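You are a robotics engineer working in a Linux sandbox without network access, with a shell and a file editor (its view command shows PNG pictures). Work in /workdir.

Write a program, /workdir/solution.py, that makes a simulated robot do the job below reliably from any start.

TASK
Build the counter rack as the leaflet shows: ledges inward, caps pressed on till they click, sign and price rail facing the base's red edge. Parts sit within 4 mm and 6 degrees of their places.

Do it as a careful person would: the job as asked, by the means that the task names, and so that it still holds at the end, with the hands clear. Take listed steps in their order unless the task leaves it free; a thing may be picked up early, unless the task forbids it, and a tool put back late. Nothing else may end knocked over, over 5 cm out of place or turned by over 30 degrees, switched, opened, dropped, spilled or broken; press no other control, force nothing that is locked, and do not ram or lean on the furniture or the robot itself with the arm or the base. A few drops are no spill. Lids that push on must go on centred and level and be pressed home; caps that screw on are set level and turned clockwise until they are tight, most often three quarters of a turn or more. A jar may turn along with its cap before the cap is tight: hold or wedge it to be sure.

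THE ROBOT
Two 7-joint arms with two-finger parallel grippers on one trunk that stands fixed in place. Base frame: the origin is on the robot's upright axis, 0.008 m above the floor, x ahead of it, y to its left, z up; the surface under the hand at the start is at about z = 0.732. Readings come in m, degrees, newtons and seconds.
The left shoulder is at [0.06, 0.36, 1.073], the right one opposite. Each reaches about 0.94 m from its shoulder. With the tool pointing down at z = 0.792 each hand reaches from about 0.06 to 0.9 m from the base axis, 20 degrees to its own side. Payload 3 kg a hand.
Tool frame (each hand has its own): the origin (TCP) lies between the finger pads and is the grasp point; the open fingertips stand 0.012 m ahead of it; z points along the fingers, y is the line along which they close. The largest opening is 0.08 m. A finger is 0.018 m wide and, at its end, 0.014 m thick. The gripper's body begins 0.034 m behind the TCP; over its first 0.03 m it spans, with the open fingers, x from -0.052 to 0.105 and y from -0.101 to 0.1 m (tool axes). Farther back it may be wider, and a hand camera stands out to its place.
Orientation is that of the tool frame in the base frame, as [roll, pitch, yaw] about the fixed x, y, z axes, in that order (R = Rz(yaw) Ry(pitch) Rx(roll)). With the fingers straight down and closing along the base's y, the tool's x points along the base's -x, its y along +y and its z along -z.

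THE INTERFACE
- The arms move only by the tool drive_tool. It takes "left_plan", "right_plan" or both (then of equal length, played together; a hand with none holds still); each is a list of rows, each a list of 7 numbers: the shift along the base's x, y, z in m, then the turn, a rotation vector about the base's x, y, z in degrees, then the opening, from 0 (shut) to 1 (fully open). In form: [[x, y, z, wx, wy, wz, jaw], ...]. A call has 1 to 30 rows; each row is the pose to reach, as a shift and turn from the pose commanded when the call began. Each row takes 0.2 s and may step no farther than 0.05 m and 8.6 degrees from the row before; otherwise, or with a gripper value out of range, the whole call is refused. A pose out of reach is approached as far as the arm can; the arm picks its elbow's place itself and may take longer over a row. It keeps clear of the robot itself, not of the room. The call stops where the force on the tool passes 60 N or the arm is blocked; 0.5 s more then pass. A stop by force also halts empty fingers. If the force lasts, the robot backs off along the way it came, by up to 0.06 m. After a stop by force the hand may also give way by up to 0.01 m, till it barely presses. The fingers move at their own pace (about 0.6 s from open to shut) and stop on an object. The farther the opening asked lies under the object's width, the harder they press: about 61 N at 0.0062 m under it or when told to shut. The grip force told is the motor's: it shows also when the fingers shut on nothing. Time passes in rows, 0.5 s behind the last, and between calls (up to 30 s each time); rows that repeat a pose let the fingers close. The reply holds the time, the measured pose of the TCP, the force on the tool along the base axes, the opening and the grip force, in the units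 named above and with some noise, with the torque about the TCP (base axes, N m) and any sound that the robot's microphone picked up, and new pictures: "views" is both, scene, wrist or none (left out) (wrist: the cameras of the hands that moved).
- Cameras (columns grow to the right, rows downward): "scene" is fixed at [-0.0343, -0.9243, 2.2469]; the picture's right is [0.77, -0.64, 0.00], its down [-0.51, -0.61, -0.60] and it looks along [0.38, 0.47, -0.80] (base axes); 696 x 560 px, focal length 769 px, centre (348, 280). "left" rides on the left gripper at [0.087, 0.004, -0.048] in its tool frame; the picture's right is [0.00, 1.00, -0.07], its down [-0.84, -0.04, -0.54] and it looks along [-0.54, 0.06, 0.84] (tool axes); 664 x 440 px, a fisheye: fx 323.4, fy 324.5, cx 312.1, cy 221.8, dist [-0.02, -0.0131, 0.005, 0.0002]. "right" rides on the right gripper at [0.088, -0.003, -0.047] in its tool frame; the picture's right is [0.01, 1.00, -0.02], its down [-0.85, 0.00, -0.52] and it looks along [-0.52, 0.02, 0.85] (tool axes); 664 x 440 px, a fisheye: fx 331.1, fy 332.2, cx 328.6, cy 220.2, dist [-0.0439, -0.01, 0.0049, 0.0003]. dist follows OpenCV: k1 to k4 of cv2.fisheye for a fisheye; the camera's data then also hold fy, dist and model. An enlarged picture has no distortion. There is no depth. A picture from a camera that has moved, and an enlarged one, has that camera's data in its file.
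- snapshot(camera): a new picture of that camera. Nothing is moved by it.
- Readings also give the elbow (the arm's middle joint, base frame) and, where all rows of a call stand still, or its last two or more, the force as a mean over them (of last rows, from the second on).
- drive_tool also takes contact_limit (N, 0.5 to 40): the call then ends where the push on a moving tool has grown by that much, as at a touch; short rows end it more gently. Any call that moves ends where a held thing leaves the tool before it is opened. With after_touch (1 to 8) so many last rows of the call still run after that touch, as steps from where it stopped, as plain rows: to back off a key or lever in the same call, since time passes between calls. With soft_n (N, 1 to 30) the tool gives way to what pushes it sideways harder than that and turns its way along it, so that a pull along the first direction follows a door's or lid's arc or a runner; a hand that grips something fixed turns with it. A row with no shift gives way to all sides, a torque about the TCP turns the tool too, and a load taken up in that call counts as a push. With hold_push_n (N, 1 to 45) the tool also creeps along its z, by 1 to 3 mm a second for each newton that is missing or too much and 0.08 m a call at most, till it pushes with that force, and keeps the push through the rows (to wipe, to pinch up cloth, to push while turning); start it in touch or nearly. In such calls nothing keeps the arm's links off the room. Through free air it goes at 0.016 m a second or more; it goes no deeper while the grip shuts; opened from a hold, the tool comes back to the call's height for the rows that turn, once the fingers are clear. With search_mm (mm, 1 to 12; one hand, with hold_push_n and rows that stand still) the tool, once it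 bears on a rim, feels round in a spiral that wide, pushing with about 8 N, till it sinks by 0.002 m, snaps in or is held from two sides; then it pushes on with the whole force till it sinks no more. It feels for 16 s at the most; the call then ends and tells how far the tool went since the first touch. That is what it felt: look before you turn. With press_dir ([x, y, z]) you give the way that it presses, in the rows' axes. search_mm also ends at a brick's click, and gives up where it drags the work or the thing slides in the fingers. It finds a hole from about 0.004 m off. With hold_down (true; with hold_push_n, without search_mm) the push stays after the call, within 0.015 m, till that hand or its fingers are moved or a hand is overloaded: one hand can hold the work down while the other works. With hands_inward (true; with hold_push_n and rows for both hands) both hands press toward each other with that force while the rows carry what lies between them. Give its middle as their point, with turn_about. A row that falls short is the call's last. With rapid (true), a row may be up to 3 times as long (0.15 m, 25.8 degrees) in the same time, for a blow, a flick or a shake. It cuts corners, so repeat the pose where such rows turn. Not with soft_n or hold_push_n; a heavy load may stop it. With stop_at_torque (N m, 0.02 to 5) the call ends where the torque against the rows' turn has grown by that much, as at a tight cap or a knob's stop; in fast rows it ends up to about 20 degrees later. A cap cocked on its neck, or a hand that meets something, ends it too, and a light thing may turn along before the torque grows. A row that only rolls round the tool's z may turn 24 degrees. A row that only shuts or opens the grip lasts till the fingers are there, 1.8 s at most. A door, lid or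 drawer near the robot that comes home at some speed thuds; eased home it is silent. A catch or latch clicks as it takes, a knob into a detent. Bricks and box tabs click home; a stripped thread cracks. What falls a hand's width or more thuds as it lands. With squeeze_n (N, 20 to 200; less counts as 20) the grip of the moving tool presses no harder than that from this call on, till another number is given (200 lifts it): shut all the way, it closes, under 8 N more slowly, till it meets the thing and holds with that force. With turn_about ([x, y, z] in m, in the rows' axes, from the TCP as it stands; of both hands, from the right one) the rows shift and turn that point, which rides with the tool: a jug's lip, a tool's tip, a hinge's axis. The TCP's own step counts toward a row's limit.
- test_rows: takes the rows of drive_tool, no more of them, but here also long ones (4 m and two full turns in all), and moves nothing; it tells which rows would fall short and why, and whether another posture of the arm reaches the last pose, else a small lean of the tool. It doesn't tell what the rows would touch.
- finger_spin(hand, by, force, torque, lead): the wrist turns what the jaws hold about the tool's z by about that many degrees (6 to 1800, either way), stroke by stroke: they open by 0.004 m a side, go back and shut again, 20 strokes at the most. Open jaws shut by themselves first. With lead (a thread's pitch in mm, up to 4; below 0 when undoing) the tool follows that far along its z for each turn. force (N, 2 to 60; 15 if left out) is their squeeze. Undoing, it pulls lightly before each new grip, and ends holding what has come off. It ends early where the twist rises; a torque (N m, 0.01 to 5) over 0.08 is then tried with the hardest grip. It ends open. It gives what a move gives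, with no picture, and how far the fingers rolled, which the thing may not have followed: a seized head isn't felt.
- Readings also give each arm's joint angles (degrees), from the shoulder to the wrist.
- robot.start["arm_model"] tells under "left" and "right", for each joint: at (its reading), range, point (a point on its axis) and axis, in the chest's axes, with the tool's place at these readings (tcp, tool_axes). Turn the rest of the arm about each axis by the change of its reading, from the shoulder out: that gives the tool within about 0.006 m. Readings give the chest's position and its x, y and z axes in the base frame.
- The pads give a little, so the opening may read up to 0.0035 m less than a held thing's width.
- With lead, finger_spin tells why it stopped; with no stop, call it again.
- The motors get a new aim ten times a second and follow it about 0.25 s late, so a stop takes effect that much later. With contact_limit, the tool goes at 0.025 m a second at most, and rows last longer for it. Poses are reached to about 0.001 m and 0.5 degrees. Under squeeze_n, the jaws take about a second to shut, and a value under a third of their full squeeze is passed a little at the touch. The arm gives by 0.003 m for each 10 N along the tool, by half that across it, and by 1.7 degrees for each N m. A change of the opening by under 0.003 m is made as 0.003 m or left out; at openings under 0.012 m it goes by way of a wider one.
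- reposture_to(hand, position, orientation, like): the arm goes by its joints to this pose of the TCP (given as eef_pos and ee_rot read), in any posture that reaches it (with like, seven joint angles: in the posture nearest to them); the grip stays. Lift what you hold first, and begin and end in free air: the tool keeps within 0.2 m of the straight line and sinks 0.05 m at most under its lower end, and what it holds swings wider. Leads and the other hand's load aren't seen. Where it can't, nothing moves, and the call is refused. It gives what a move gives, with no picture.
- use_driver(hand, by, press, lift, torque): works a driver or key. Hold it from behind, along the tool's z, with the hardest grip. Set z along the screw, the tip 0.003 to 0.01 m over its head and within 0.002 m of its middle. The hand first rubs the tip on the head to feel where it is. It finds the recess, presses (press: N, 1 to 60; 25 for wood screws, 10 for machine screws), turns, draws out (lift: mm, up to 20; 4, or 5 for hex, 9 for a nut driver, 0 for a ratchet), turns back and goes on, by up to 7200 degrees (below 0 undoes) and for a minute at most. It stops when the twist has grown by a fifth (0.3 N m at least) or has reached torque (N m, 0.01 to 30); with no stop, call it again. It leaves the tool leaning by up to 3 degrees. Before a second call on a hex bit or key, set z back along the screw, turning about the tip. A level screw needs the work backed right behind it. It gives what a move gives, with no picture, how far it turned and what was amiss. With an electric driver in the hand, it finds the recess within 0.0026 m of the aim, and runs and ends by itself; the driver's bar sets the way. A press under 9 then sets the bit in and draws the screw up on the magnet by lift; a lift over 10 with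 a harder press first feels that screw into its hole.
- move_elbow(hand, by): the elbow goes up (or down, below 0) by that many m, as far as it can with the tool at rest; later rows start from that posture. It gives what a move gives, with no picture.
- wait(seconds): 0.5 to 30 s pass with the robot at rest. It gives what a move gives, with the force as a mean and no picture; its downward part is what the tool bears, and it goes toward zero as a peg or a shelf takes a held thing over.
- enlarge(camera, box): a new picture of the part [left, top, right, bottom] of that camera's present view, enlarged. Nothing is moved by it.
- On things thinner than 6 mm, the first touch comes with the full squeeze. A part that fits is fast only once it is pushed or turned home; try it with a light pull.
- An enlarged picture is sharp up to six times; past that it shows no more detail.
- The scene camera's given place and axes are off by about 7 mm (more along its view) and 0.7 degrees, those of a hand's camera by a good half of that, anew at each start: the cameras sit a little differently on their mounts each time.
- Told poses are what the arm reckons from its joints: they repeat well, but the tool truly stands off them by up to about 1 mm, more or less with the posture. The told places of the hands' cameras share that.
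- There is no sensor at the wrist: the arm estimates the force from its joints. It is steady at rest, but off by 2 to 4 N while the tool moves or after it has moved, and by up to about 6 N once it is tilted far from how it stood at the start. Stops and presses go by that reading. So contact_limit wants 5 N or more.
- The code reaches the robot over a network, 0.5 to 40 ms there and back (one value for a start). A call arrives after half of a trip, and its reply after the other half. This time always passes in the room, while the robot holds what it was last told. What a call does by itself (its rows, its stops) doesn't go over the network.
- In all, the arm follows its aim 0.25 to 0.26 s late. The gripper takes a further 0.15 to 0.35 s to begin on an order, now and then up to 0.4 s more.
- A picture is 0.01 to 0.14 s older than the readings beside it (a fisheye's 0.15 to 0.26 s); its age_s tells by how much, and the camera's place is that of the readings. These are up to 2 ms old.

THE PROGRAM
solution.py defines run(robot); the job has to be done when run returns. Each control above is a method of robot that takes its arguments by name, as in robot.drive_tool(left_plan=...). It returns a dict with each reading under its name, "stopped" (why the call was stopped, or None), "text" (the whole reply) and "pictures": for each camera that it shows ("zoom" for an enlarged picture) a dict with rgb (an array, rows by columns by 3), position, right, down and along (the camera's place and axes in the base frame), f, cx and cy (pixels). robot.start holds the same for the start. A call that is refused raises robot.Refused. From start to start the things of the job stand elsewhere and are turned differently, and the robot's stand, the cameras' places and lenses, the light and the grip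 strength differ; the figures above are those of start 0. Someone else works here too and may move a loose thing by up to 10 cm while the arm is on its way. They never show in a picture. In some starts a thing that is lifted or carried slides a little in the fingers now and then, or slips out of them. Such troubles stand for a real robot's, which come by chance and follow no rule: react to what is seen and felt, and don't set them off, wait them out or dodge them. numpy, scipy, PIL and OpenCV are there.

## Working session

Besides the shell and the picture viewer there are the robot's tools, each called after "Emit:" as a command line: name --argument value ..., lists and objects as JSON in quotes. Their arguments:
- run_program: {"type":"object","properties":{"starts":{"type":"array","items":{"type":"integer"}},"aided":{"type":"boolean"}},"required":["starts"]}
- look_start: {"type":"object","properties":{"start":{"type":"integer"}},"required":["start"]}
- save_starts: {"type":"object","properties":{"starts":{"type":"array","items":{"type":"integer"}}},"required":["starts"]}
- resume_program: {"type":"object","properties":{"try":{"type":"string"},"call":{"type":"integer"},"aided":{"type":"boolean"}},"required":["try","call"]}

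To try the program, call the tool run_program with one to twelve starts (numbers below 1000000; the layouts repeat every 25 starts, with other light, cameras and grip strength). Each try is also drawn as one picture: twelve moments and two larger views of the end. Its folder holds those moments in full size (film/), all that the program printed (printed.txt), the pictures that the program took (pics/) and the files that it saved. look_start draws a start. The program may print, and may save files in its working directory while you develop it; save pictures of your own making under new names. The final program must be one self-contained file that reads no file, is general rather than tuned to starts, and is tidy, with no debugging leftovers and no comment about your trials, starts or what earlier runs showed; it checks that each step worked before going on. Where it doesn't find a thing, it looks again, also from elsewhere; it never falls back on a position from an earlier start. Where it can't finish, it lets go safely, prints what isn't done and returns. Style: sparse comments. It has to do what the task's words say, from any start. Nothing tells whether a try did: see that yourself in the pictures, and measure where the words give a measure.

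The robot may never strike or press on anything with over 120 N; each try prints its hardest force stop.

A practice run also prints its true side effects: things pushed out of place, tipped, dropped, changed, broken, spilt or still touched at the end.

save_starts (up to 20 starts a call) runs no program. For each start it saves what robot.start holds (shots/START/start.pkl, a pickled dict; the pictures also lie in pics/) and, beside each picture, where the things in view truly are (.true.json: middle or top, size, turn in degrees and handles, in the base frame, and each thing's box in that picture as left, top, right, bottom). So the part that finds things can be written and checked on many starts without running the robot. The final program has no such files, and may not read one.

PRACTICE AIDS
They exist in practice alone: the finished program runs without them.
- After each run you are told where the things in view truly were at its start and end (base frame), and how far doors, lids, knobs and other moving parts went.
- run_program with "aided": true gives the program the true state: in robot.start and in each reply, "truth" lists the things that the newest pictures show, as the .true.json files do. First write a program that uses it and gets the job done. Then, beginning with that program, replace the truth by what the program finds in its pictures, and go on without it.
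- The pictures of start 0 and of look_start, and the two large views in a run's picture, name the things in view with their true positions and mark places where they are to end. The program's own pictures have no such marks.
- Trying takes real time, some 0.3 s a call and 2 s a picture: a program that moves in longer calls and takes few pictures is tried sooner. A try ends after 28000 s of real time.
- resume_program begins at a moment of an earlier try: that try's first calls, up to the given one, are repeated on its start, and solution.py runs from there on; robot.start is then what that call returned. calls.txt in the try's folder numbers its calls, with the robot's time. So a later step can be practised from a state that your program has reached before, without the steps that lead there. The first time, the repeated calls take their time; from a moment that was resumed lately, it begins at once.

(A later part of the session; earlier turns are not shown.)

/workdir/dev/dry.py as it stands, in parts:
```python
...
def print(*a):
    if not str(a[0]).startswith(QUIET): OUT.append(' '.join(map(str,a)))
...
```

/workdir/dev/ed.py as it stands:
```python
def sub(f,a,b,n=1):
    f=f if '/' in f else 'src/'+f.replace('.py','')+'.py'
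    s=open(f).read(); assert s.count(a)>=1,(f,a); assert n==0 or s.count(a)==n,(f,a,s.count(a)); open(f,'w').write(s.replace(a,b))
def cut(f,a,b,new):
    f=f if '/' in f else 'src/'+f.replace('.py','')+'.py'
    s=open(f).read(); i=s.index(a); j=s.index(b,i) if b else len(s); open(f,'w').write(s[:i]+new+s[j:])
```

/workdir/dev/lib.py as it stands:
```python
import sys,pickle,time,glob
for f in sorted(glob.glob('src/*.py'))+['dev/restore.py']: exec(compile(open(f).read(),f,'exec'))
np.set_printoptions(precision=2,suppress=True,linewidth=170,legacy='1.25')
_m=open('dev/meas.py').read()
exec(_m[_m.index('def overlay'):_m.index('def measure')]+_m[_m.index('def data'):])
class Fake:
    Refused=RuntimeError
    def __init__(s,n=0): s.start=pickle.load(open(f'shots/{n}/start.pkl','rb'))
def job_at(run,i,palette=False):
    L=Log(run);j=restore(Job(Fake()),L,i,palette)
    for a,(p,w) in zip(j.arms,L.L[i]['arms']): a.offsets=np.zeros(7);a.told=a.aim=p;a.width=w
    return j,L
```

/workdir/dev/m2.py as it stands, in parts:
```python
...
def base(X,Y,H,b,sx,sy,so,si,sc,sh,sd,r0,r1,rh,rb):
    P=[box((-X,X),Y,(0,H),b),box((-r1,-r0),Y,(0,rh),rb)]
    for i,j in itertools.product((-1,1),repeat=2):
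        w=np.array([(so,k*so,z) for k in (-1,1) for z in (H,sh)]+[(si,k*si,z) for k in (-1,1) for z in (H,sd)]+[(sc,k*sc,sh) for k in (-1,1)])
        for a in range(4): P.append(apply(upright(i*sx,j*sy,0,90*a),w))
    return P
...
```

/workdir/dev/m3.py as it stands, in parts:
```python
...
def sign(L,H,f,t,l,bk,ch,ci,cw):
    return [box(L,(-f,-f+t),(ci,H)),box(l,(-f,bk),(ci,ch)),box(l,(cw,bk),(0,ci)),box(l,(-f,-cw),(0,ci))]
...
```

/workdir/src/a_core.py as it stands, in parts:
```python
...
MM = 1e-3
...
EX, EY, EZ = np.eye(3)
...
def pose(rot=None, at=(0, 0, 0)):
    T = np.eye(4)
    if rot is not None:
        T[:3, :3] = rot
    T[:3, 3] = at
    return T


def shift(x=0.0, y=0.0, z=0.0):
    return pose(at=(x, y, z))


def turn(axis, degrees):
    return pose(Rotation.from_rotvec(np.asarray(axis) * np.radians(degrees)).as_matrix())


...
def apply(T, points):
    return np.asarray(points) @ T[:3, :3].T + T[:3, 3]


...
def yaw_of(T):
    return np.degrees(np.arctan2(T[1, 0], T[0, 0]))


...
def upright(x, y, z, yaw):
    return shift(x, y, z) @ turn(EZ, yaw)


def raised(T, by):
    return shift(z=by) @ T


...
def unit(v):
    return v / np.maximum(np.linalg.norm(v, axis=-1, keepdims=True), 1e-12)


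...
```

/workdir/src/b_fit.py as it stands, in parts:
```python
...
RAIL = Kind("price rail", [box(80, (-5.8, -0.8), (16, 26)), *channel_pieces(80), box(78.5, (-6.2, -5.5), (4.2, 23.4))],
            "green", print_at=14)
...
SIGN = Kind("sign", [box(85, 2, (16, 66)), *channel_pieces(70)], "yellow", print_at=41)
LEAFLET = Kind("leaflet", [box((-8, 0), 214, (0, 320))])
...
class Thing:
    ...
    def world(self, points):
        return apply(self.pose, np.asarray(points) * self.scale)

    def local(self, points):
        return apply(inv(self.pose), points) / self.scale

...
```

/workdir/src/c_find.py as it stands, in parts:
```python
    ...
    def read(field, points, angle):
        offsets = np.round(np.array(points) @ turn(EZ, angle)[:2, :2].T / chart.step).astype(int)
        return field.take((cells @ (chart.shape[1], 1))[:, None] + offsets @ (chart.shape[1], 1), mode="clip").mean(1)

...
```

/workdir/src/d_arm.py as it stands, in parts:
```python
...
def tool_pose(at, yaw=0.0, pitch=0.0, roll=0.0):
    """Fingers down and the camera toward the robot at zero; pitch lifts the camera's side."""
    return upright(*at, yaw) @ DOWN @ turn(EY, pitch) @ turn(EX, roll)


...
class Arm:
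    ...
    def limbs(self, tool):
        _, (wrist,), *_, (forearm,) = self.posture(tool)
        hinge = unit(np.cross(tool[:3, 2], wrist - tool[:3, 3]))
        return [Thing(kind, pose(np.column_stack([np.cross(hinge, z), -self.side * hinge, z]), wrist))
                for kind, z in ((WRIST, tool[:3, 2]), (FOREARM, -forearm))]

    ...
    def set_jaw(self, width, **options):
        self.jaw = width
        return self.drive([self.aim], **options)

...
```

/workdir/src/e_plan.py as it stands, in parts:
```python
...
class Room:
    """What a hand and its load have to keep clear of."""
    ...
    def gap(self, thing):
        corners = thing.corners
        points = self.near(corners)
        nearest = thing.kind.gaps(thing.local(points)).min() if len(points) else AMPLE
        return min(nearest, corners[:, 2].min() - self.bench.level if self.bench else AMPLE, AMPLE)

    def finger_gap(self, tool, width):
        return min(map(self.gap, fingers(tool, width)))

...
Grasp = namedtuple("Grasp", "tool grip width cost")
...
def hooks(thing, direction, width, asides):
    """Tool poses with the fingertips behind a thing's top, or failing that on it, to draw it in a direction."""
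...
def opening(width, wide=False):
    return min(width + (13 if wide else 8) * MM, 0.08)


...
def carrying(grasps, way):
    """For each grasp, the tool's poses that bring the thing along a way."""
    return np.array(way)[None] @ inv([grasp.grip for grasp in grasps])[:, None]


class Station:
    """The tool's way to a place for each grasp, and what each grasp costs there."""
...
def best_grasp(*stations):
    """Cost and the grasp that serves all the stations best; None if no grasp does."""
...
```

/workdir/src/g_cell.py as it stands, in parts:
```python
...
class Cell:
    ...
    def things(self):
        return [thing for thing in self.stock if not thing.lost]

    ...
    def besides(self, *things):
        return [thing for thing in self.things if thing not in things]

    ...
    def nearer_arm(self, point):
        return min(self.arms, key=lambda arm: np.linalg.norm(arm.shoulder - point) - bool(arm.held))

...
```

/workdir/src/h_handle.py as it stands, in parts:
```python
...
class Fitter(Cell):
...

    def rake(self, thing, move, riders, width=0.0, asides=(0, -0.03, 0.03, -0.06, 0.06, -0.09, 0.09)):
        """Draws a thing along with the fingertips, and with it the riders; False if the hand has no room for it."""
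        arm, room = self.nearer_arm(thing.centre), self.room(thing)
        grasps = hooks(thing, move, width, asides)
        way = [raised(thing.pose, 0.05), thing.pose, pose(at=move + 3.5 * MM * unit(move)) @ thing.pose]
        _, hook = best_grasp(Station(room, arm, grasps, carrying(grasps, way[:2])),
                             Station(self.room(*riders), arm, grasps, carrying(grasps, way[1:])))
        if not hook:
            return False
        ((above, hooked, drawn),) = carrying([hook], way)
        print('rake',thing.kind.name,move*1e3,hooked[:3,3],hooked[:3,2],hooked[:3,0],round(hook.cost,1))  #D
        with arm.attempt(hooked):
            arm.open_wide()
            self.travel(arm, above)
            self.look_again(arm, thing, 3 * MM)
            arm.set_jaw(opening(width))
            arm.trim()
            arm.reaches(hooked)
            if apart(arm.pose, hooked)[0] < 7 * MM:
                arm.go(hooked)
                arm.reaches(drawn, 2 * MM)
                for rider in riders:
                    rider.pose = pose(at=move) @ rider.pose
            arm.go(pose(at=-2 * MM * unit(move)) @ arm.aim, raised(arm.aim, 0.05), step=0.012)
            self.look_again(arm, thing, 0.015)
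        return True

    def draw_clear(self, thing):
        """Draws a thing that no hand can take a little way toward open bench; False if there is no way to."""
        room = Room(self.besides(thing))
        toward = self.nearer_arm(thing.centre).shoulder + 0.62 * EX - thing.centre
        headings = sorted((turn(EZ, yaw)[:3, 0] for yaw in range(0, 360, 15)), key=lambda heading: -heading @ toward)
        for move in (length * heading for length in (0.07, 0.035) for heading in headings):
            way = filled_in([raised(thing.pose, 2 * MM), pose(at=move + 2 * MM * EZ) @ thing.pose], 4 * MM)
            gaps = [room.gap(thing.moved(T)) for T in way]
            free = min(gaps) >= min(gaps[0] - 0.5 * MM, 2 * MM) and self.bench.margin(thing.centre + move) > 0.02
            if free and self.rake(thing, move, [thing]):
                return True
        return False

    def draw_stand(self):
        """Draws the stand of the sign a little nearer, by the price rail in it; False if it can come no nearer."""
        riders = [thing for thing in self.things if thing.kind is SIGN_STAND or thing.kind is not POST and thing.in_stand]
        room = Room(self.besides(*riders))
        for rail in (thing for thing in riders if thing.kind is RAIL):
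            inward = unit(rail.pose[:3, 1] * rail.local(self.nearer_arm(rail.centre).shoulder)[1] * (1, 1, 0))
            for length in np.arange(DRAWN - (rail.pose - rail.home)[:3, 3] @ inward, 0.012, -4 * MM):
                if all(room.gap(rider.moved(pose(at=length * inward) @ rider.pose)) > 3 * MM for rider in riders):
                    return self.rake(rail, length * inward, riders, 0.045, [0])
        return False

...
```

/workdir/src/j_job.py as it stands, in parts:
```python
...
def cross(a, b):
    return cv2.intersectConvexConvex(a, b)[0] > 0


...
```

View /workdir/pics/m1.png

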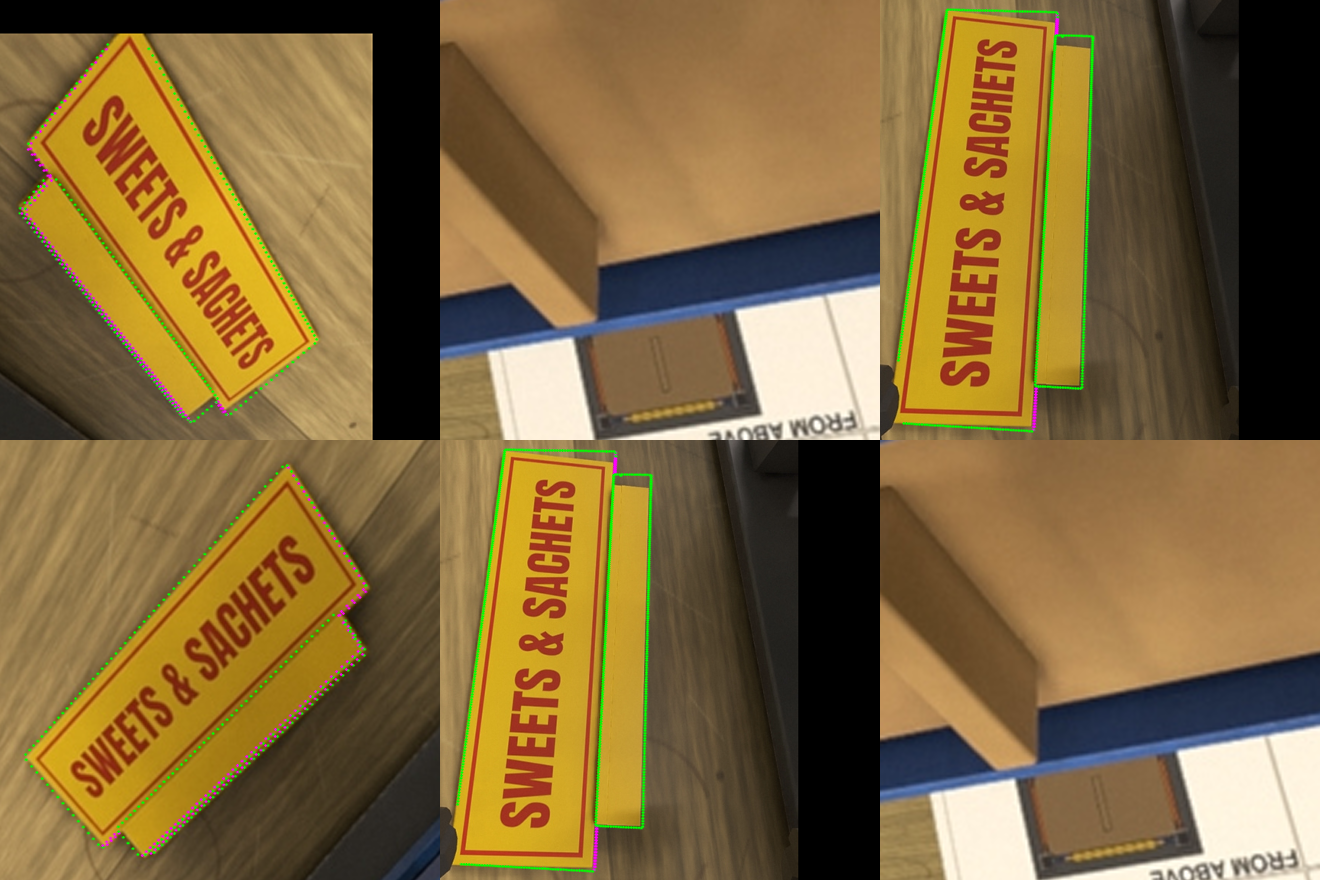

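```bash
cd /workdir && cat src/e_plan.py
```

```text
# ---------------------------------------------------------------- planning

AMPLE = 25 * MM
MISSED = 3


class Bench:
    """The top's height, and its sides as rows of outward normal and distance."""

    def __init__(self, level, sides):
        self.level, self.sides = level, np.array(sides)

    def margin(self, points):
        """How far inside the top's edges the points are."""
        return (self.sides[:, 2] - points[..., :2] @ self.sides[:, :2].T).min(-1)


class Room:
    """What a hand and its load have to keep clear of."""

    def __init__(self, things, bench=None):
        cloud = np.concatenate([[-EZ], *(thing.world(thing.kind.skin) for thing in things)])
        self.cloud, self.bench = np.ascontiguousarray(cloud[np.argsort(cloud[:, 2])].T), bench

    def near(self, corners, margin=AMPLE):
        low, high = corners.min(0) - margin, corners.max(0) + margin
        x, y, _ = above = self.cloud[:, np.searchsorted(self.cloud[2], low[2]):]
        return above[:, (x > low[0]) & (x < high[0]) & (y > low[1]) & (y < high[1])].T

    def gap(self, thing):
        corners = thing.corners
        points = self.near(corners)
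        nearest = thing.kind.gaps(thing.local(points)).min() if len(points) else AMPLE
        return min(nearest, corners[:, 2].min() - self.bench.level if self.bench else AMPLE, AMPLE)

    def finger_gap(self, tool, width):
        return min(map(self.gap, fingers(tool, width)))

    def hand_gap(self, arm, tool):
        return min(map(self.gap, [Thing(arm.body, tool), *arm.limbs(tool)]))

    def arm_gap(self, arm, tool):
        """The least gap of the arm and its load; the bench's edge counts as a wall for the load's middle."""
        gap = min(self.hand_gap(arm, tool), self.finger_gap(tool, max(arm.jaw, arm.width)))
        if arm.held:
            load = arm.held.moved(tool @ arm.grip)
            gap = min(gap, self.gap(load), max(self.bench.margin(load.centre), 0) + 7 * MM)
        return gap

    def hazard(self, arm, tools):
        """For each two poses: how much of the way between them the load is so near the edge that it could topple off."""
        if not arm.held:
            return 0
        middles = np.array([arm.held.moved(T @ arm.grip).centre for T in tools])
        margins = self.bench.margin(np.linspace(middles[:, None], middles, 7))
        return ramp(margins, 0.08 + 0.55 * np.ptp(arm.held.corners[:, 2]), 0).mean(0)

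    def route(self, arm, start, goal):
        """Corner poses of a short, clear way to the goal, or None."""
        ends = [(T, self.arm_gap(arm, T) - 1.5 * MM) for T in (start, goal)]
        limit = max(1.0, *arm.strain([start, goal]) + 0.02)
        nodes = [start, goal]
        for T, up in itertools.product((start, goal), (0, 0.04, 0.08, 0.12, 0.17, 0.23, 0.3)):
            inward = unit((arm.shoulder - T[:3, 3]) * (1, 1, 0))
            ways = (0, 0), (0.05 * inward, 0), (0.14 * inward, 0), (0.07 * EX, 0), (0, 25)
            if not up or T[2, 3] + up < self.bench.level + 0.46:
                nodes += [pose(turn(np.cross(EZ, inward), lean)[:3, :3] @ T[:3, :3], T[:3, 3] + up * EZ + aside)
                          for aside, lean in ways[not up:]]
        nodes = np.array(nodes)
        marks = np.hstack([nodes[:, :3, 3], 0.2 * nodes[:, :3, 2]])
        costs = np.linalg.norm(marks[:, None] - marks, axis=2) * (1 + 15 * self.hazard(arm, nodes)) + 0.02

        @functools.cache
        def clear(i, j, margin):
            poses = arm.between(nodes[i], nodes[j], 0.015, 5)
            return arm.strain(poses).max() <= limit and all(
                self.arm_gap(arm, T) >= min(margin, *(gap + 10 * margin * apart(T, end)[0] for end, gap in ends))
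                for T in poses[::3] + poses[1::3] + poses[2::3])

        for margin in (20 * MM, 6 * MM, min(6 * MM, *(gap for _, gap in ends))):
            free = [k < 2 or clear(k, k, margin) for k in range(len(nodes))]
            lengths = np.outer(free, free) * costs
            while (before := dijkstra(lengths, indices=0, return_predecessors=True)[1])[1] >= 0:
                legs = [(before[1], 1)]
                while legs[0][0]:
                    legs.insert(0, (before[legs[0][0]], legs[0][0]))
                blocked = next((leg for leg in legs if not clear(*leg, margin)), None)
                if not blocked:
                    return [nodes[j] for _, j in legs]
                lengths[blocked] = 0
        return None


# tool: where the tool goes, in the thing's frame. grip: the thing in the tool's frame once the pads have squared it.
Grasp = namedtuple("Grasp", "tool grip width cost")


@functools.cache
def grasps_for(kind, scale):
    grasps = []

    def add(x, y, z, yaws, width, pitches, cost=0.0, roll=0):
        for yaw, pitch in itertools.product(yaws, pitches):
            at = np.array([x, y, z]) * MM * scale
            tool, squared = (tool_pose(at, yaw, pitch, k) @ shift(z=-7 * MM) for k in (roll, 0))
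            beyond_view = apply(inv(squared), kind.corners * scale)[:, 0].max() > 0.082
            grasps.append(Grasp(tool, inv(squared), width * MM * scale,
                                cost + abs(x + y) / 80 + (abs(pitch) + 3 * abs(roll)) / 40 + 1.5 * beyond_view))

    if kind in (LONG, SHORT):
        spots = range(-96, 97, 12) if kind is LONG else (0, *(side * x for x in range(16, 50, 3) for side in (-1, 1)))
        for x, (z, cost) in itertools.product(spots, ((14, 0), (19, 0.4), (22, 1), (24, 2))):
            add(x, 0, z, (0, 180), 5, range(-30, 31, 10 if kind is LONG else 5), cost)
        for x, roll in itertools.product(np.linspace(-0.8, 0.8, 9) * kind.high[0] / MM, (-24, -16, -8, 8, 16, 24)):
            add(x, 0, 21, (0, 180), 5, range(-30, 31, 10), 2, roll)
    elif kind is POST:
        for z, cost in ((160, 0), (163, 0.3)):
            add(0, 0, z, QUARTERS, 18, range(-45, 46, 5), cost)
        for z in (25, 85):
            add(0, 0, z, QUARTERS, 18, (-120, -90, 90, 120), 8)
    elif kind is BOARD:
        for y in (-20, 0, 20):
            add(0, y, 22, (90, 270), 12, range(-30, 31, 10))
    elif kind is CAP:
        for z, cost in ((8.5, 0), (11, 0.3)):
            add(0, 0, z, QUARTERS, 23.2, range(-50, 51, 5), cost)
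    elif kind is BASE:
        for i, j in CORNERS:
            add(70 * i, 115 * j, 27, [-90 * j], 26.6, range(-20, 11, 10))
    else:
        middle, size = (k(kind.pieces[0], axis=0) / MM for k in (np.mean, np.ptp))
        top = middle[2] + size[2] / 2
        for x, roll in itertools.product(range(-70, 71, 14), range(-24, 25, 4)):
            for depth, cost in ((3, 0), (0.5, 1.5)) if roll or kind is RAIL else [(10, 0)]:
                add(x, middle[1], top - depth, (0, 180), size[1], range(-30, 31, 10), cost, roll)
    return grasps


def square_grasps(kind, scale):
    return [grasp for grasp in grasps_for(kind, scale) if np.allclose(grasp.tool, inv(grasp.grip))]


def lying_grasps(thing):
    """Grasps from above, across a thing that lies in any way."""
    spans, axes, grasps = np.ptp(thing.kind.pieces[0], axis=0), thing.pose[:3, :3].T, []
    end = spans.max() * thing.scale / 2 - 3 * MM
    spots = np.linspace(-end, end, 2 * int(end / 0.012) + 1) if end > 0.012 else [0]
    for axis in axes[(spans > 0.6 * spans.max()) & (np.abs(axes[:, 2]) < 0.9)]:
        level = unit(np.cross(EZ, axis))
        own = max([*axes, *-axes], key=lambda other: other @ level)
        for across in [level] if own @ level > 0.995 else [level, own]:
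            frame = inv(thing.pose) @ pose(np.column_stack([axis, across, np.cross(axis, across)]), thing.centre)
            pieces = [apply(inv(frame), piece * thing.scale) for piece in thing.kind.pieces]
            for x, lift in itertools.product(spots, (1.1 * MM, 6.2 * MM, 9 * MM)):
                near = [piece for piece in pieces if piece[:, 0].min() - 0.0115 < x < piece[:, 0].max() + 0.0115]
                tips = np.concatenate(near)[:, 2].min() + lift
                _, y, z = np.concatenate([piece for piece in near if piece[:, 2].max() > tips - MM] or near).T
                bite, width = min(z[y < y.min() + MM].max(), z[y > y.max() - MM].max()) - tips, np.ptp(y)
                for yaw, pitch in itertools.product((0, 180), range(-45, 46, 15)):
                    cos, sin = np.abs(turn(EZ, pitch)[:2, 0])
                    at = x, y.min() + width / 2, tips + (5 * cos + 9 * sin) * MM
                    tool = frame @ tool_pose(at, yaw, pitch) @ shift(z=-7 * MM)
                    cost = abs(x) / 0.08 + (abs(x) == end) + 2 * sin + (own @ across < 0.98)
                    cost += 1.7 * crowding(bite - 2 * MM * sin, 0, 9 * MM)
                    if cost < np.inf and width < 0.074:
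                        grasps.append(Grasp(tool, inv(tool), width, cost))
    return grasps


def all_grasps(thing):
    return grasps_for(thing.kind, thing.scale) + (lying_grasps(thing) if tilt_of(thing.pose) > 8 else [])


def hooks(thing, direction, width, asides):
    """Tool poses with the fingertips behind a thing's top, or failing that on it, to draw it in a direction."""
    heading, found = np.degrees(np.arctan2(direction[1], direction[0])), []
    frame = upright(*thing.centre, heading)
    points = apply(inv(frame), thing.world(thing.kind.skin))
    for aside in asides:
        x, _, z = points[np.abs(points[:, 1] - aside) < 0.018].T
        if not len(x):
            continue
        edge = np.array([x[z > z.max() - 1.5 * MM].min(), aside, z.max()])
        for (behind, depth, cost), yaw, lean, camera in itertools.product(
                ((3.5, 9, 0), (3.5, 5, 1), (3, 3, 2), (-6, 4, 4)), range(-30, 31, 15), range(0, 61, 10), (0, 180)):
            face = tool_pose(edge - behind * MM * EX, yaw, lean)
            tool = inv(thing.pose) @ frame @ face @ shift(9 * MM, 0, (depth - 12) * MM) @ turn(EZ, camera)
            cost += abs(aside) / 0.03 + lean / 30 + abs(yaw) * (0.03 + 4 * width)
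            found.append(Grasp(tool, inv(tool), width, cost))
    return found


def from_above(grasp):
    """Whether a hand with this grasp can stand the thing upright."""
    return grasp.grip[2, 2] < -0.6 and abs(grasp.grip[1, 2]) < 0.4


def undercuts(kind, grasp):
    """Whether a finger lies under a part of the upright thing, so that the hand can't leave it upward."""
    return abs(grasp.grip[1, 2]) > 0.5 or kind is POST and grasp.tool[2, 3] < (TIERS[1] + 3) * MM


def hover(thing, grasp, by):
    """The tool's pose so far above a grasp, in line with the faces that it grips."""
    across = thing.pose[:3, :3] @ grasp.grip[1, :3]
    return pose(at=by * unit(EZ - across[2] * across)) @ thing.pose @ grasp.tool


def opening(width, wide=False):
    return min(width + (13 if wide else 8) * MM, 0.08)


def crowding(gap, least, enough):
    """What a gap costs: nothing if it is enough, and no end under the least."""
    return np.inf if gap < least else 3 * max(0, (enough - gap) / (enough - least)) ** 2


def filled_in(way, step=12 * MM):
    """Poses all along a way that doesn't turn."""
    return np.concatenate([np.linspace(A, B, int(apart(A, B)[0] / step) + 2) for A, B in zip(way, way[1:])])


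def carrying(grasps, way):
    """For each grasp, the tool's poses that bring the thing along a way."""
    return np.array(way)[None] @ inv([grasp.grip for grasp in grasps])[:, None]


class Station:
    """The tool's way to a place for each grasp, and what each grasp costs there."""

    def __init__(self, room, arm, grasps, tools, leeway=0.0):
        self.room, self.arm, self.grasps, self.tools, self.leeway = room, arm, grasps, np.array(tools), leeway
        strain = arm.strain(self.tools).reshape(len(grasps), -1).max(1)
        self.effort = np.where(strain < 0.95 + 30 * leeway, 2 * strain ** 3, np.inf)
        for miss in arm.misses:
            self.shun(miss, MISSED)
        self.crowding = functools.cache(self.crowding)

    def shun(self, tool, cost):
        """Adds a cost to the grasps that end near this pose."""
        self.effort[np.all(np.abs(self.tools[:, -1] - tool) < (0.2, 0.2, 0.2, 0.015), axis=(1, 2))] += cost

    def crowding(self, k):
        hand, tips = self.room.hand_gap(self.arm, self.tools[k, -1]), AMPLE
        for tool in filled_in(self.tools[k, ::-1]):
            hand = min(hand, self.room.gap(Thing(self.arm.body, tool)))
            tips = min(tips, self.room.finger_gap(tool, opening(self.grasps[k].width)))
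            cost = crowding(hand + self.leeway, 1.5 * MM, 8 * MM) + crowding(tips + self.leeway, 0.8 * MM, 3 * MM)
            if cost == np.inf:
                break
        return cost


class Meeting:
    """Where one hand can pass its load to the other, and what each of the taker's grasps costs there."""

    ATTITUDES = Rotation.random(1200, random_state=1).as_matrix()

    def __init__(self, spots, giver, hold, taker, grasps):
        self.giver, self.hold, self.taker, self.grasps = giver, hold, taker, grasps
        self.effort, self.hand = np.zeros(len(grasps)), Room(giver.hand_parts(inv(hold.grip), opening(hold.width)))
        places = np.array([pose(R) for R in self.ATTITUDES])
        places = np.concatenate([pose(at=spot) @ places for spot, _ in spots])
        cost = np.repeat([cost for _, cost in spots], len(self.ATTITUDES)) + self.unease(giver, places @ inv(hold.grip))
        self.places, self.cost = places[cost < np.inf], cost[cost < np.inf]
        self.crowding = functools.cache(self.crowding)

    @staticmethod
    def unease(arm, tools):
        strain, (_, sideways, upward) = arm.strain(tools), tools[:, :3, 2].T
        cost = strain + (1 + upward) ** 2 + 0.5 * (1 + arm.side * sideways)
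        return np.where((strain < 0.5) & (upward < 0.15), cost, np.inf)

    def ranked(self, grasp):
        cost = self.cost + self.unease(self.taker, self.places @ inv(grasp.grip))
        return [(cost[n], self.places[n]) for n in np.argsort(cost)[:150] if cost[n] < np.inf]

    def crowding(self, k):
        grasp = self.grasps[k]
        taken = Room(self.taker.hand_parts(inv(grasp.grip), grasp.width))
        gaps = []
        for (room, arm, hold), back in itertools.product(((self.hand, self.taker, grasp), (taken, self.giver, self.hold)),
                                                         (0, 0.015, 0.03, 0.05)):
            gaps.append([room.gap(part) for part in arm.hand_parts(inv(hold.grip) @ shift(z=-back), opening(hold.width))])
            hand, *tips = np.min(gaps, axis=0)
            cost = crowding(hand, 12 * MM, AMPLE) + crowding(min(tips), 1.5 * MM, 20 * MM)
            if cost == np.inf:
                return cost
        return cost + min([cost for cost, _ in self.ranked(grasp)], default=np.inf)


def best_grasp(*stations):
    """Cost and the grasp that serves all the stations best; None if no grasp does."""
    grasps = stations[0].grasps
    floor = sum(station.effort for station in stations) + [grasp.cost for grasp in grasps]
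    best = np.inf, None
    for k in np.argsort(floor):
        cost = floor[k]
        if cost >= best[0]:
            break
        for station in stations:
            cost += station.crowding(k) if cost < best[0] else 0
        if cost < best[0]:
            best = cost, grasps[k]
    return best
```

```bash
cd /workdir && cat src/d_arm.py; grep -h "rake" runs/0{31,32,33,34}_*/printed.txt | grep -v "rake price rail" | cut -c1-170
```

```text
# ---------------------------------------------------------------- arms

DOWN = pose(np.diag([-1.0, 1.0, -1.0]))
Posture = namedtuple("Posture", "elbow wrist spare_reach roll bend spin forearm")


def tool_pose(at, yaw=0.0, pitch=0.0, roll=0.0):
    """Fingers down and the camera toward the robot at zero; pitch lifts the camera's side."""
    return upright(*at, yaw) @ DOWN @ turn(EY, pitch) @ turn(EX, roll)


def lean_and_yaw(T):
    axis = np.cross(-EZ, T[:3, 2])
    lean = unit(axis) * np.arctan2(np.linalg.norm(axis), -T[2, 2])
    return lean, yaw_of(twist([0, 0, 0, *-lean]) @ T @ DOWN)


def fingers(tool, width):
    return [Thing(FINGER, tool @ turn(EZ, side) @ shift(y=width / 2)) for side in (0, 180)]


def drive_arms(robot, plans, **options):
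    """Plays each arm's poses as rows; returns why the arms stopped short, or None."""
    for row in range(0, max(map(len, plans.values())), 30):
        parts = {arm: poses[row:row + 30] for arm, poses in plans.items()}
        reply = robot.drive_tool(**{f"{arm.hand}_plan": arm.rows(part) for arm, part in parts.items()}, **options)
        stopped = reply["stopped"] or next(iter(re.findall("out of reach|leant on something", reply["text"])), None)
        for arm, part in parts.items():
            arm.read(reply)
            arm.aim = arm.pose if stopped else part[-1]
            arm.check_hold()
        if stopped:
            return stopped
    return None


class Arm:
    def __init__(self, robot, hand):
        self.robot, self.hand = robot, hand
        start = robot.start
        model = start["arm_model"][hand]
        chest = pose(np.transpose(start["chest axes"]), start["chest position"])
        self.points, self.axes = apply(chest, model["point"]), np.array(model["axis"]) @ chest[:3, :3].T
        self.rest, self.spin_range = np.array(model["at"]), model["range"][6]
        self.offsets, self.misses, self.balks = np.zeros(7), [], 0
        self.held, self.grip, self.heard, self.lookout = None, np.eye(4), "", None
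        self.read(start)
        self.aim, self.jaw = self.pose, self.width
        self.shoulder, elbow, wrist = self.points[[0, 3, 5]]
        self.upper, self.fore = np.linalg.norm(elbow - self.shoulder), np.linalg.norm(wrist - elbow)
        self.droop = np.arccos(abs(unit(wrist - elbow) @ self.axes[4]))
        wrist = apply(inv(self.pose), wrist)
        self.crank, self.neck = np.hypot(*wrist[:2]), -wrist[2]
        self.sense = np.sign(self.axes[6] @ self.pose[:3, 2])
        self.side = np.sign(self.shoulder[1])
        self.lens = View(start["pictures"][hand])
        self.bracket = inv(self.pose) @ self.lens.told
        self.tune(np.eye(4), np.zeros(7))

    def tune(self, mount, offsets):
        self.mount, self.offsets = mount, offsets
        self.body = Kind("hand", hand_pieces(self.camera))

    def read(self, reply):
        def own(name):
            return np.array(reply[f"{self.hand}_{name}"], float)

        told = pose(Rotation.from_euler("xyz", own("ee_rot"), degrees=True).as_matrix(), own("eef_pos"))
        self.force, self.width = own("contact_force"), float(own("gripper_width"))
        T, self.screws = np.eye(4), np.zeros((7, 6))
        for k, angle in enumerate(own("joint angles") - self.rest):
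            axis = T[:3, :3] @ self.axes[k]
            self.screws[k] = *np.cross(apply(T, self.points[k]), axis), *axis
            T = T @ pose(at=self.points[k]) @ turn(self.axes[k], angle) @ pose(at=-self.points[k])
        self.told, self.reply = told, reply
        self.heard += reply["text"]
        if self.held:
            self.held.pose = self.pose @ self.grip

    def check_hold(self):
        if self.held and self.width < MM:
            thing, self.held = self.held, None
            thing.lost = True
            raise Trouble(f"a {thing.kind.name} slipped out of the fingers")

    @property
    def pose(self):
        return twist(self.offsets @ self.screws) @ self.told

    @property
    def camera(self):
        return self.bracket @ self.mount

    def posture(self, poses):
        """How the arm stands for each pose, with the elbow up."""
        poses = np.reshape(poses, (-1, 4, 4))
        z = poses[:, :3, 2]
        flange = poses[:, :3, 3] - self.neck * z
        forearm, bend = unit(unit(flange - self.shoulder) - 0.5 * EZ), 180
        for _ in range(4):
            back = -unit(forearm - (forearm * z).sum(1, keepdims=True) * z)
            wrist = flange + self.crank * back
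            span = np.linalg.norm(wrist - self.shoulder, axis=1, keepdims=True)
            out = (wrist - self.shoulder) / span
            up = unit(EZ - out[:, 2:] * out)
            rise = np.arccos(np.clip((self.fore ** 2 + span ** 2 - self.upper ** 2) / (2 * self.fore * span), -1, 1))
            elbow = wrist - self.fore * (np.cos(rise) * out - np.sin(rise) * up)
            forearm = np.cos(rise + self.droop) * out - np.sin(rise + self.droop) * up
            bend = np.minimum(bend, np.degrees(np.arctan2(-(forearm * back).sum(1), (forearm * z).sum(1))))
        x = poses[:, :3, 0]
        spin = self.sense * np.degrees(np.arctan2((np.cross(back, x) * z).sum(1), (back * x).sum(1)))
        roll = np.degrees(np.arccos(np.clip((np.cross(z, back) * np.cross(up, out)).sum(1), -1, 1)))
        middle, spare = np.mean(self.spin_range), self.upper + self.fore - span[:, 0]
        return Posture(elbow, wrist, spare, roll, bend, middle + wrap(spin - middle), forearm)

    def strain(self, poses):
        """0 for a comfortable pose, 1 at the limit of what the arm can do."""
        _, _, spare, roll, bend, spin, _ = self.posture(poses)
        room = np.minimum(spin - self.spin_range[0], self.spin_range[1] - spin)
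        return np.max([0 * spare, (0.04 - spare) / 0.034, (spare - 0.38) / 0.06, (roll - 100) / 35,
                       (28 - bend) / 22, (bend - 120) / 35, (28 - room) / 20], axis=0)

    def between(self, A, B, step, angle, eased=False):
        """Poses from A (left out) to B, turning the way round that the last joint allows."""
        (lean_a, yaw_a), (lean_b, yaw_b) = lean_and_yaw(A), lean_and_yaw(B)
        spun = -self.sense * np.diff(self.posture([A, B]).spin)[0]
        yaw = spun + wrap(yaw_b - yaw_a - spun)
        turned = abs(yaw) + np.degrees(np.linalg.norm(lean_b - lean_a))
        n = max(1, int(np.ceil(max(apart(A, B)[0] / step, turned / angle))))
        far = apart(A, B)[0] > 5 * MM or turned > 2
        paces = [0.3, 0.7] + [1] * (n - 2) + [0.6, 0.25] if eased and far else [1] * n
        return [twist([*(A[:3, 3] + k * (B - A)[:3, 3]), *(lean_a + k * (lean_b - lean_a))])
                @ turn(EZ, yaw_a + k * yaw) @ DOWN for k in np.cumsum(paces) / sum(paces)]

    def hand_parts(self, tool, width):
        return [Thing(self.body, tool), *fingers(tool, width)]

    def limbs(self, tool):
        _, (wrist,), *_, (forearm,) = self.posture(tool)
        hinge = unit(np.cross(tool[:3, 2], wrist - tool[:3, 3]))
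        return [Thing(kind, pose(np.column_stack([np.cross(hinge, z), -self.side * hinge, z]), wrist))
                for kind, z in ((WRIST, tool[:3, 2]), (FOREARM, -forearm))]

    @property
    def parts(self):
        return self.hand_parts(self.pose, self.width) + self.limbs(self.pose)

    def rows(self, poses):
        return np.array([[*(T - self.aim)[:3, 3], *np.degrees(rotvec(T[:3, :3] @ self.aim[:3, :3].T)),
                          np.clip(self.jaw / 0.08, 0, 1)] for T in poses]).tolist()

    def drive(self, poses, **options):
        return drive_arms(self.robot, {self: poses}, **options)

    def go(self, *goals, step=0.035):
        legs = [(A, B) for A, B in zip((self.aim, *goals), goals) if not np.allclose(A, B)]
        stopped = self.drive([T for A, B in legs for T in self.between(A, B, step, 7.5, eased=True)])
        if stopped and np.any(np.greater(apart(self.pose, goals[-1]), (2 * MM, 1))):
            raise Trouble(f"the {self.hand} arm stopped on its way ({stopped})")

    def swing(self, goal):
        """Goes a long way in stages, and brings the elbow back up where it has sagged."""
        for stage in self.between(self.aim, goal, 0.25, 130):
            self.go(stage)
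            if np.linalg.norm(self.posture(self.pose).elbow - self.reply[f"{self.hand}_elbow"]) > 0.035:
                self.read(self.robot.move_elbow(hand=self.hand, by=0.3))
                self.check_hold()

    def reaches(self, goal, step=4 * MM):
        """Feels its way to the goal; False if a touch ends the move short of it."""
        touched = self.drive(self.between(self.aim, goal, step, 2), contact_limit=8)
        return not touched or apart(self.pose, goal)[0] < 2.5 * MM

    def trim(self, within=0.6 * MM):
        """Takes out what the tool, or the far corners of what it holds, stand off their aim."""
        goal = self.aim
        points = self.held.moved(self.grip).corners if self.held else box(0.03, 0.03, 0.0)
        for _ in range(3):
            miss = (np.abs(apply(goal, points) - apply(self.pose, points)) * (1, 1, 0.4)).max()
            if miss < within:
                break
            gain = 1.0 if miss > 1.5 * MM else 0.55
            turned = rotvec(goal[:3, :3] @ self.pose[:3, :3].T)
            step = twist(gain * np.append((goal - self.pose)[:3, 3], turned))
            if self.drive([pose(step[:3, :3] @ self.aim[:3, :3], self.aim[:3, 3] + step[:3, 3])]):
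                return
        self.aim = goal

    def set_jaw(self, width, **options):
        self.jaw = width
        return self.drive([self.aim], **options)

    def open_wide(self):
        if not self.held and self.jaw < 0.08:
            self.set_jaw(0.08)

    @contextlib.contextmanager
    def attempt(self, tool):
        """Remembers the pose if what is tried there fails, so that the next plan differs."""
        try:
            yield
        except Trouble:
            self.misses.append(tool)
            self.balks += 1
            raise

    def take_hold(self, thing, grasp):
        off = inv(self.pose) @ thing.pose @ grasp.tool
        self.held, self.balks = thing, 0
        self.grip = twist(np.append(off[:3, 3], rotvec(off[:3, :3])) * (1, 0, 1, 0, 1, 0)) @ grasp.grip

    def pinches(self, thing):
        """Whether a thing in that pose would lie against both pads."""
        x, y, z = apply(inv(self.pose), thing.world(thing.kind.skin)).T
        y = y[(np.abs(x) < 11 * MM) & (np.abs(z - 3.5 * MM) < 10 * MM)]
        return len(y) > 0 and np.allclose((-y.min(), y.max()), self.width / 2, atol=4 * MM)

    def let_go(self):
        self.held = None
        self.set_jaw(opening(max(self.width, 5 * MM)))

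    @property
    def hold(self):
        return Grasp(inv(self.grip), self.grip, self.width, 0)

    @property
    def heard_click(self):
        return bool(re.search("heard:.*(snap|click)", self.heard))

    def stands_at(self, T):
        return T is not None and np.all(np.less(apart(self.aim, T), (0.01, 3)))

    def rest_for(self, seconds=0.5):
        self.read(self.robot.wait(seconds=seconds))
        self.check_hold()

    def viewpoint(self, target, distance, yaw=0.0, pitch=0.0, roll=0.0):
        """Tool pose from which the camera looks at the target."""
        T = tool_pose((0, 0, 0), yaw, pitch, roll)
        return pose(at=target - apply(T @ self.camera, distance * EZ)) @ T

    def look(self, points=None, size=380, margin=15):
        """An enlarged picture round the points, or of the middle of the camera's view."""
        lens = self.lens
        lens.told = self.pose @ self.bracket
        lens.correct(self.mount)
        low, high = lens.c - size / 2, lens.c + size / 2
        if points is not None:
            uv = np.clip(lens.project(points), lens.c - 235, lens.c + 235)
            low, high = uv.min(0) - margin, uv.max(0) + margin
            grow = np.maximum(110 - (high - low), 0) / 2
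            low, high = low - grow, high + grow
        low, high = np.clip(low, 0, lens.size - 40), np.clip(high, 40, lens.size)
        reply = self.robot.enlarge(camera=self.hand, box=[int(k) for k in (*low, *high)])
        self.heard += reply["text"]
        view = View(reply["pictures"]["zoom"], self.hand, self.pose, self.width, self.screws)
        view.correct(self.mount, self.offsets)
        return view
```

```bash
cd /workdir && export OMP_NUM_THREADS=1 && python3 - <<'E'
exec(open('dev/ed.py').read())
cut('e_plan','def hooks(','def from_above','''def hooks(thing, direction, width=0.0, asides=(0, -0.03, 0.03, -0.06, 0.06, -0.09, 0.09)):
    """Tool poses with the fingertips behind a thing's top, to draw it in a direction."""
    heading, found = np.degrees(np.arctan2(direction[1], direction[0])), []
    frame = upright(*thing.centre, heading)
    points = apply(inv(frame), thing.world(thing.kind.skin))
    for aside in asides:
        x, _, z = points[np.abs(points[:, 1] - aside) < 0.018].T
        if not len(x):
            continue
        edge = np.array([x[z > z.max() - 1.5 * MM].min(), aside, z.max()])
        for (behind, depth, cost), yaw, lean, camera in itertools.product(
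                ((3.5, 9, 0), (3.5, 5, 1), (3, 3, 2)), range(-30, 31, 15), range(0, 61, 10), (0, 180)):
            face = tool_pose(edge - behind * MM * EX, yaw, lean)
            tool = inv(thing.pose) @ frame @ face @ shift(9 * MM, 0, (depth - 12) * MM) @ turn(EZ, camera)
            cost += abs(aside) / 0.03 + lean / 30 + abs(yaw) * (0.03 + 4 * width)
            found.append(Grasp(tool, inv(tool), width, cost))
    return found


def dabs(thing, direction):
    """Tool poses with the shut fingertips pressed on a thing's top, to draw it in a direction by friction."""
    points, kind, found = thing.world(thing.kind.skin), thing.kind, []
    for along in np.linspace(-0.4, 0.4, 5) * np.ptp(kind.pieces[0], axis=0).max():
        spot = thing.world(kind.centre + along * kind.length)
        near = points[np.linalg.norm((points - spot)[:, :2], axis=1) < 0.016]
        spot = near[near[:, 2] > near[:, 2].max() - MM].mean(0) - 3.5 * MM * EZ
        ahead, aside = (spot - thing.centre) @ unit(direction), np.cross(spot - thing.centre, unit(direction))[2]
        for yaw, lean in itertools.product(range(0, 360, 10), range(-40, 41, 10)):
            tool = inv(thing.pose) @ tool_pose(spot, yaw, lean) @ shift(-9 * MM * np.sign(lean), 0, -12 * MM)
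            found.append(Grasp(tool, inv(tool), 0.0, 4 + (abs(aside) + max(-ahead, 0)) / 0.03 + abs(lean) / 30))
    return found


''')
sub('h_handle','''    def rake(self, thing, move, riders, width=0.0, asides=(0, -0.03, 0.03, -0.06, 0.06, -0.09, 0.09)):
        """Draws a thing along with the fingertips, and with it the riders; False if the hand has no room for it."""
        arm, room = self.nearer_arm(thing.centre), self.room(thing)
        grasps = hooks(thing, move, width, asides)
        way = [raised(thing.pose, 0.05), thing.pose, pose(at=move + 3.5 * MM * unit(move)) @ thing.pose]
        _, hook = best_grasp(Station(room, arm, grasps, carrying(grasps, way[:2])),''','''    def rake(self, arm, thing, move, riders, grasps):
        """Draws a thing along with the fingertips, and with it the riders; False if the hand has no room for it."""
        way = [raised(thing.pose, 0.05), thing.pose, pose(at=move + 3.5 * MM * unit(move)) @ thing.pose]
        _, hook = best_grasp(Station(self.room(thing), arm, grasps, carrying(grasps, way[:2])),''')
sub('h_handle','arm.set_jaw(opening(width))\n','arm.set_jaw(opening(hook.width))\n')
sub('h_handle','''        room = Room(self.besides(thing))
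        toward = self.nearer_arm(thing.centre).shoulder + 0.62 * EX - thing.centre
''','''        arm, room = self.nearer_arm(thing.centre), Room(self.besides(thing))
        toward = arm.shoulder + 0.62 * EX - thing.centre
''')
sub('h_handle','self.rake(thing, move, [thing])','self.rake(arm, thing, move, [thing], hooks(thing, move) + dabs(thing, move))')
sub('h_handle','''            inward = unit(rail.pose[:3, 1] * rail.local(self.nearer_arm(rail.centre).shoulder)[1] * (1, 1, 0))
''','''            arm = self.nearer_arm(rail.centre)
            inward = unit(rail.pose[:3, 1] * rail.local(arm.shoulder)[1] * (1, 1, 0))
''')
sub('h_handle','self.rake(rail, length * inward, riders, 0.045, [0])','self.rake(arm, rail, length * inward, riders, hooks(rail, inward, 0.045, [0]))')
E
cat > dev/t1.py <<'E'
exec(open('dev/lib.py').read())
T=tool_pose((0,0,0),0,20);print(apply(T,np.array([[9,0,12],[-9,0,12]])))
j,L=job_at('035_14',212)
t=next(t for t in j.things if t.kind is SIGN)
print(j.rack.base.pose,j.rack.base.local(t.centre),yaw_of(t.pose),[(u.kind.name,u.pose[:3,3]) for u in j.things if u.kind in (LEAFLET,RAIL)])
def stop(*a): raise SystemExit
j.arms[0].open_wide=j.arms[1].open_wide=lambda: (print(time.time()-t0),stop())
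t0=time.time()
print(j.draw_clear(t),time.time()-t0)
E
python3 dev/t1.py
```

```text
[[-12.56   0.    -8.2 ]
 [  4.35   0.   -14.35]]
[[ 0.99 -0.11  0.    0.63]
 [ 0.11  0.99  0.    0.05]
 [ 0.    0.    1.    0.73]
 [ 0.    0.    0.    1.  ]] [ 0.18 -0.03  0.01] -92.039915841197 [('leaflet', array([0.96, 0.09, 0.73])), ('price rail', array([0.82, 0.4 , 0.75]))]
False 59.82192015647888
```

```bash
cd /workdir && export OMP_NUM_THREADS=1 && python3 - <<'E'
exec(open('dev/ed.py').read())
sub('e_plan','shift(-9 * MM * np.sign(lean)','shift(9 * MM * np.sign(lean)')
E
cat > dev/t1.py <<'E'
exec(open('dev/lib.py').read())
j,L=job_at('035_14',212)
t=next(t for t in j.things if t.kind is SIGN)
print(t.centre,j.bench.level,j.bench.sides,yaw_of(j.things[1].pose))
for arm,move in ((j.arms[0],np.array([0,.07,0])),(j.arms[1],np.array([0,-.07,0])),(j.arms[0],np.array([0,.035,0]))):
  G=dabs(t,move);way=[raised(t.pose,.05),t.pose,pose(at=move)@t.pose]
  room=j.room(t);S=Station(room,arm,G,carrying(G,way))
  ok=np.flatnonzero(S.effort<np.inf);print(arm.hand,len(G),len(ok))
  R=[]
  for k in ok:
    T=S.tools[k,1];g=[room.gap(p)*1e3 for p in [Thing(arm.body,T),*arm.limbs(T)]]+[room.finger_gap(T,.008)*1e3]
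    T=S.tools[k,2];g+=[room.gap(p)*1e3 for p in [Thing(arm.body,T),*arm.limbs(T)]]
    R.append((min(g),k//324,k%324//9*10,k%9*10-40,np.array(g),S.effort[k]))
  for r in sorted(R,key=lambda r:-min(np.delete(r[4],3)))[:8]: print(r)
E
python3 dev/t1.py
```

```text
[0.81 0.04 0.74] 0.7335089980453814 [[-0.99 -0.1  -0.52]
 [ 0.1  -0.99  0.66]
 [-0.1   0.99  0.69]] 12.0
left 1620 493
(-12.9574795, 0, 80, 40, array([  2.78, -12.96,  -7.28,   8.61,  18.93,  25.  ,  25.  ]), 0.6235794181109089)
(-12.9574795, 0, 260, -40, array([ -4.02, -12.96,  -7.28,   8.61,  -8.65,  25.  ,  25.  ]), 0.6235794181109089)
(-17.176285, 0, 50, 10, array([ 10.66, -17.18, -13.19,   8.61,  19.63,  -9.27,  -9.11]), 1.5777933252286236)
(-17.176285, 0, 230, -10, array([ 10.66, -17.18, -13.19,   8.61,  25.  ,  -9.27,  -9.11]), 1.5777933252286236)
(-21.457453, 0, 60, 10, array([  5.89, -21.46, -17.18,   8.61,  22.39, -12.21, -12.61]), 0.9958924726933361)
(-21.457453, 0, 240, -10, array([  5.89, -21.46, -17.18,   8.61,  22.39, -12.21, -12.61]), 0.9958924726933361)
(-22.41183, 0, 70, 20, array([  4.  , -22.41, -17.61,   8.61,  18.75,  -0.12,   2.15]), 0.9960328115574398)
(-22.41183, 0, 250, -20, array([  4.  , -22.41, -17.61,   8.61,  18.75,  -0.12,   2.15]), 0.9960328115574398)
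right 1620 187
(-23.654335, 4, 90, -40, array([-23.65,  -7.03, -15.74,   8.65,  -8.97,  25.  ,  25.  ]), 0.36091729662209276)
(-23.654335, 4, 270, 40, array([-23.65,  -7.03, -15.74,   8.65,  25.  ,  25.  ,  25.  ]), 0.36091729662209276)
(-26.82966, 4, 80, -40, array([-25.08, -12.56, -26.83,   8.65,  -8.97,  25.  ,  23.8 ]), 0.007621032287459573)
(-26.82966, 4, 260, 40, array([-25.08, -12.56, -26.83,   8.65,  13.75,  25.  ,  23.8 ]), 0.007621032287459573)
(-29.003412, 4, 90, -30, array([-25.56, -18.66, -29.  ,   8.65,  10.39,  25.  ,   6.52]), 0.5217517740182329)
(-29.003412, 4, 270, 30, array([-25.56, -18.66, -29.  ,   8.65,  19.36,  25.  ,   6.52]), 0.5217517740182329)
(-32.404507, 4, 70, -40, array([-26.11, -27.  , -32.4 ,   8.65,  -8.97,  16.35,  12.29]), 0.0)
(-32.404507, 4, 250, 40, array([-26.11, -27.  , -32.4 ,   8.65,   0.93,  16.35,  12.29]), 0.0)
left 1620 512
(-12.9574795, 0, 80, 40, array([  2.78, -12.96,  -7.28,   8.61,   2.96,   9.8 ,  15.38]), 0.6235794181109089)
(-12.9574795, 0, 260, -40, array([ -4.02, -12.96,  -7.28,   8.61,  -4.02,   9.8 ,  15.38]), 0.6235794181109089)
(-17.176285, 0, 50, 10, array([ 10.66, -17.18, -13.19,   8.61,  16.81, -13.39, -11.45]), 1.5777933252286236)
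(-17.176285, 0, 230, -10, array([ 10.66, -17.18, -13.19,   8.61,  16.81, -13.39, -11.45]), 1.5777933252286236)
(-21.457453, 0, 60, 10, array([  5.89, -21.46, -17.18,   8.61,   3.92, -17.01, -15.39]), 0.9958924726933361)
(-21.457453, 0, 240, -10, array([  5.89, -21.46, -17.18,   8.61,   3.92, -17.01, -15.39]), 0.9958924726933361)
(-22.41183, 0, 70, 20, array([  4.  , -22.41, -17.61,   8.61,   2.91, -11.44,  -8.29]), 0.9960328115574398)
(-22.41183, 0, 250, -20, array([  4.  , -22.41, -17.61,   8.61,   2.91, -11.44,  -8.29]), 0.9960328115574398)
```

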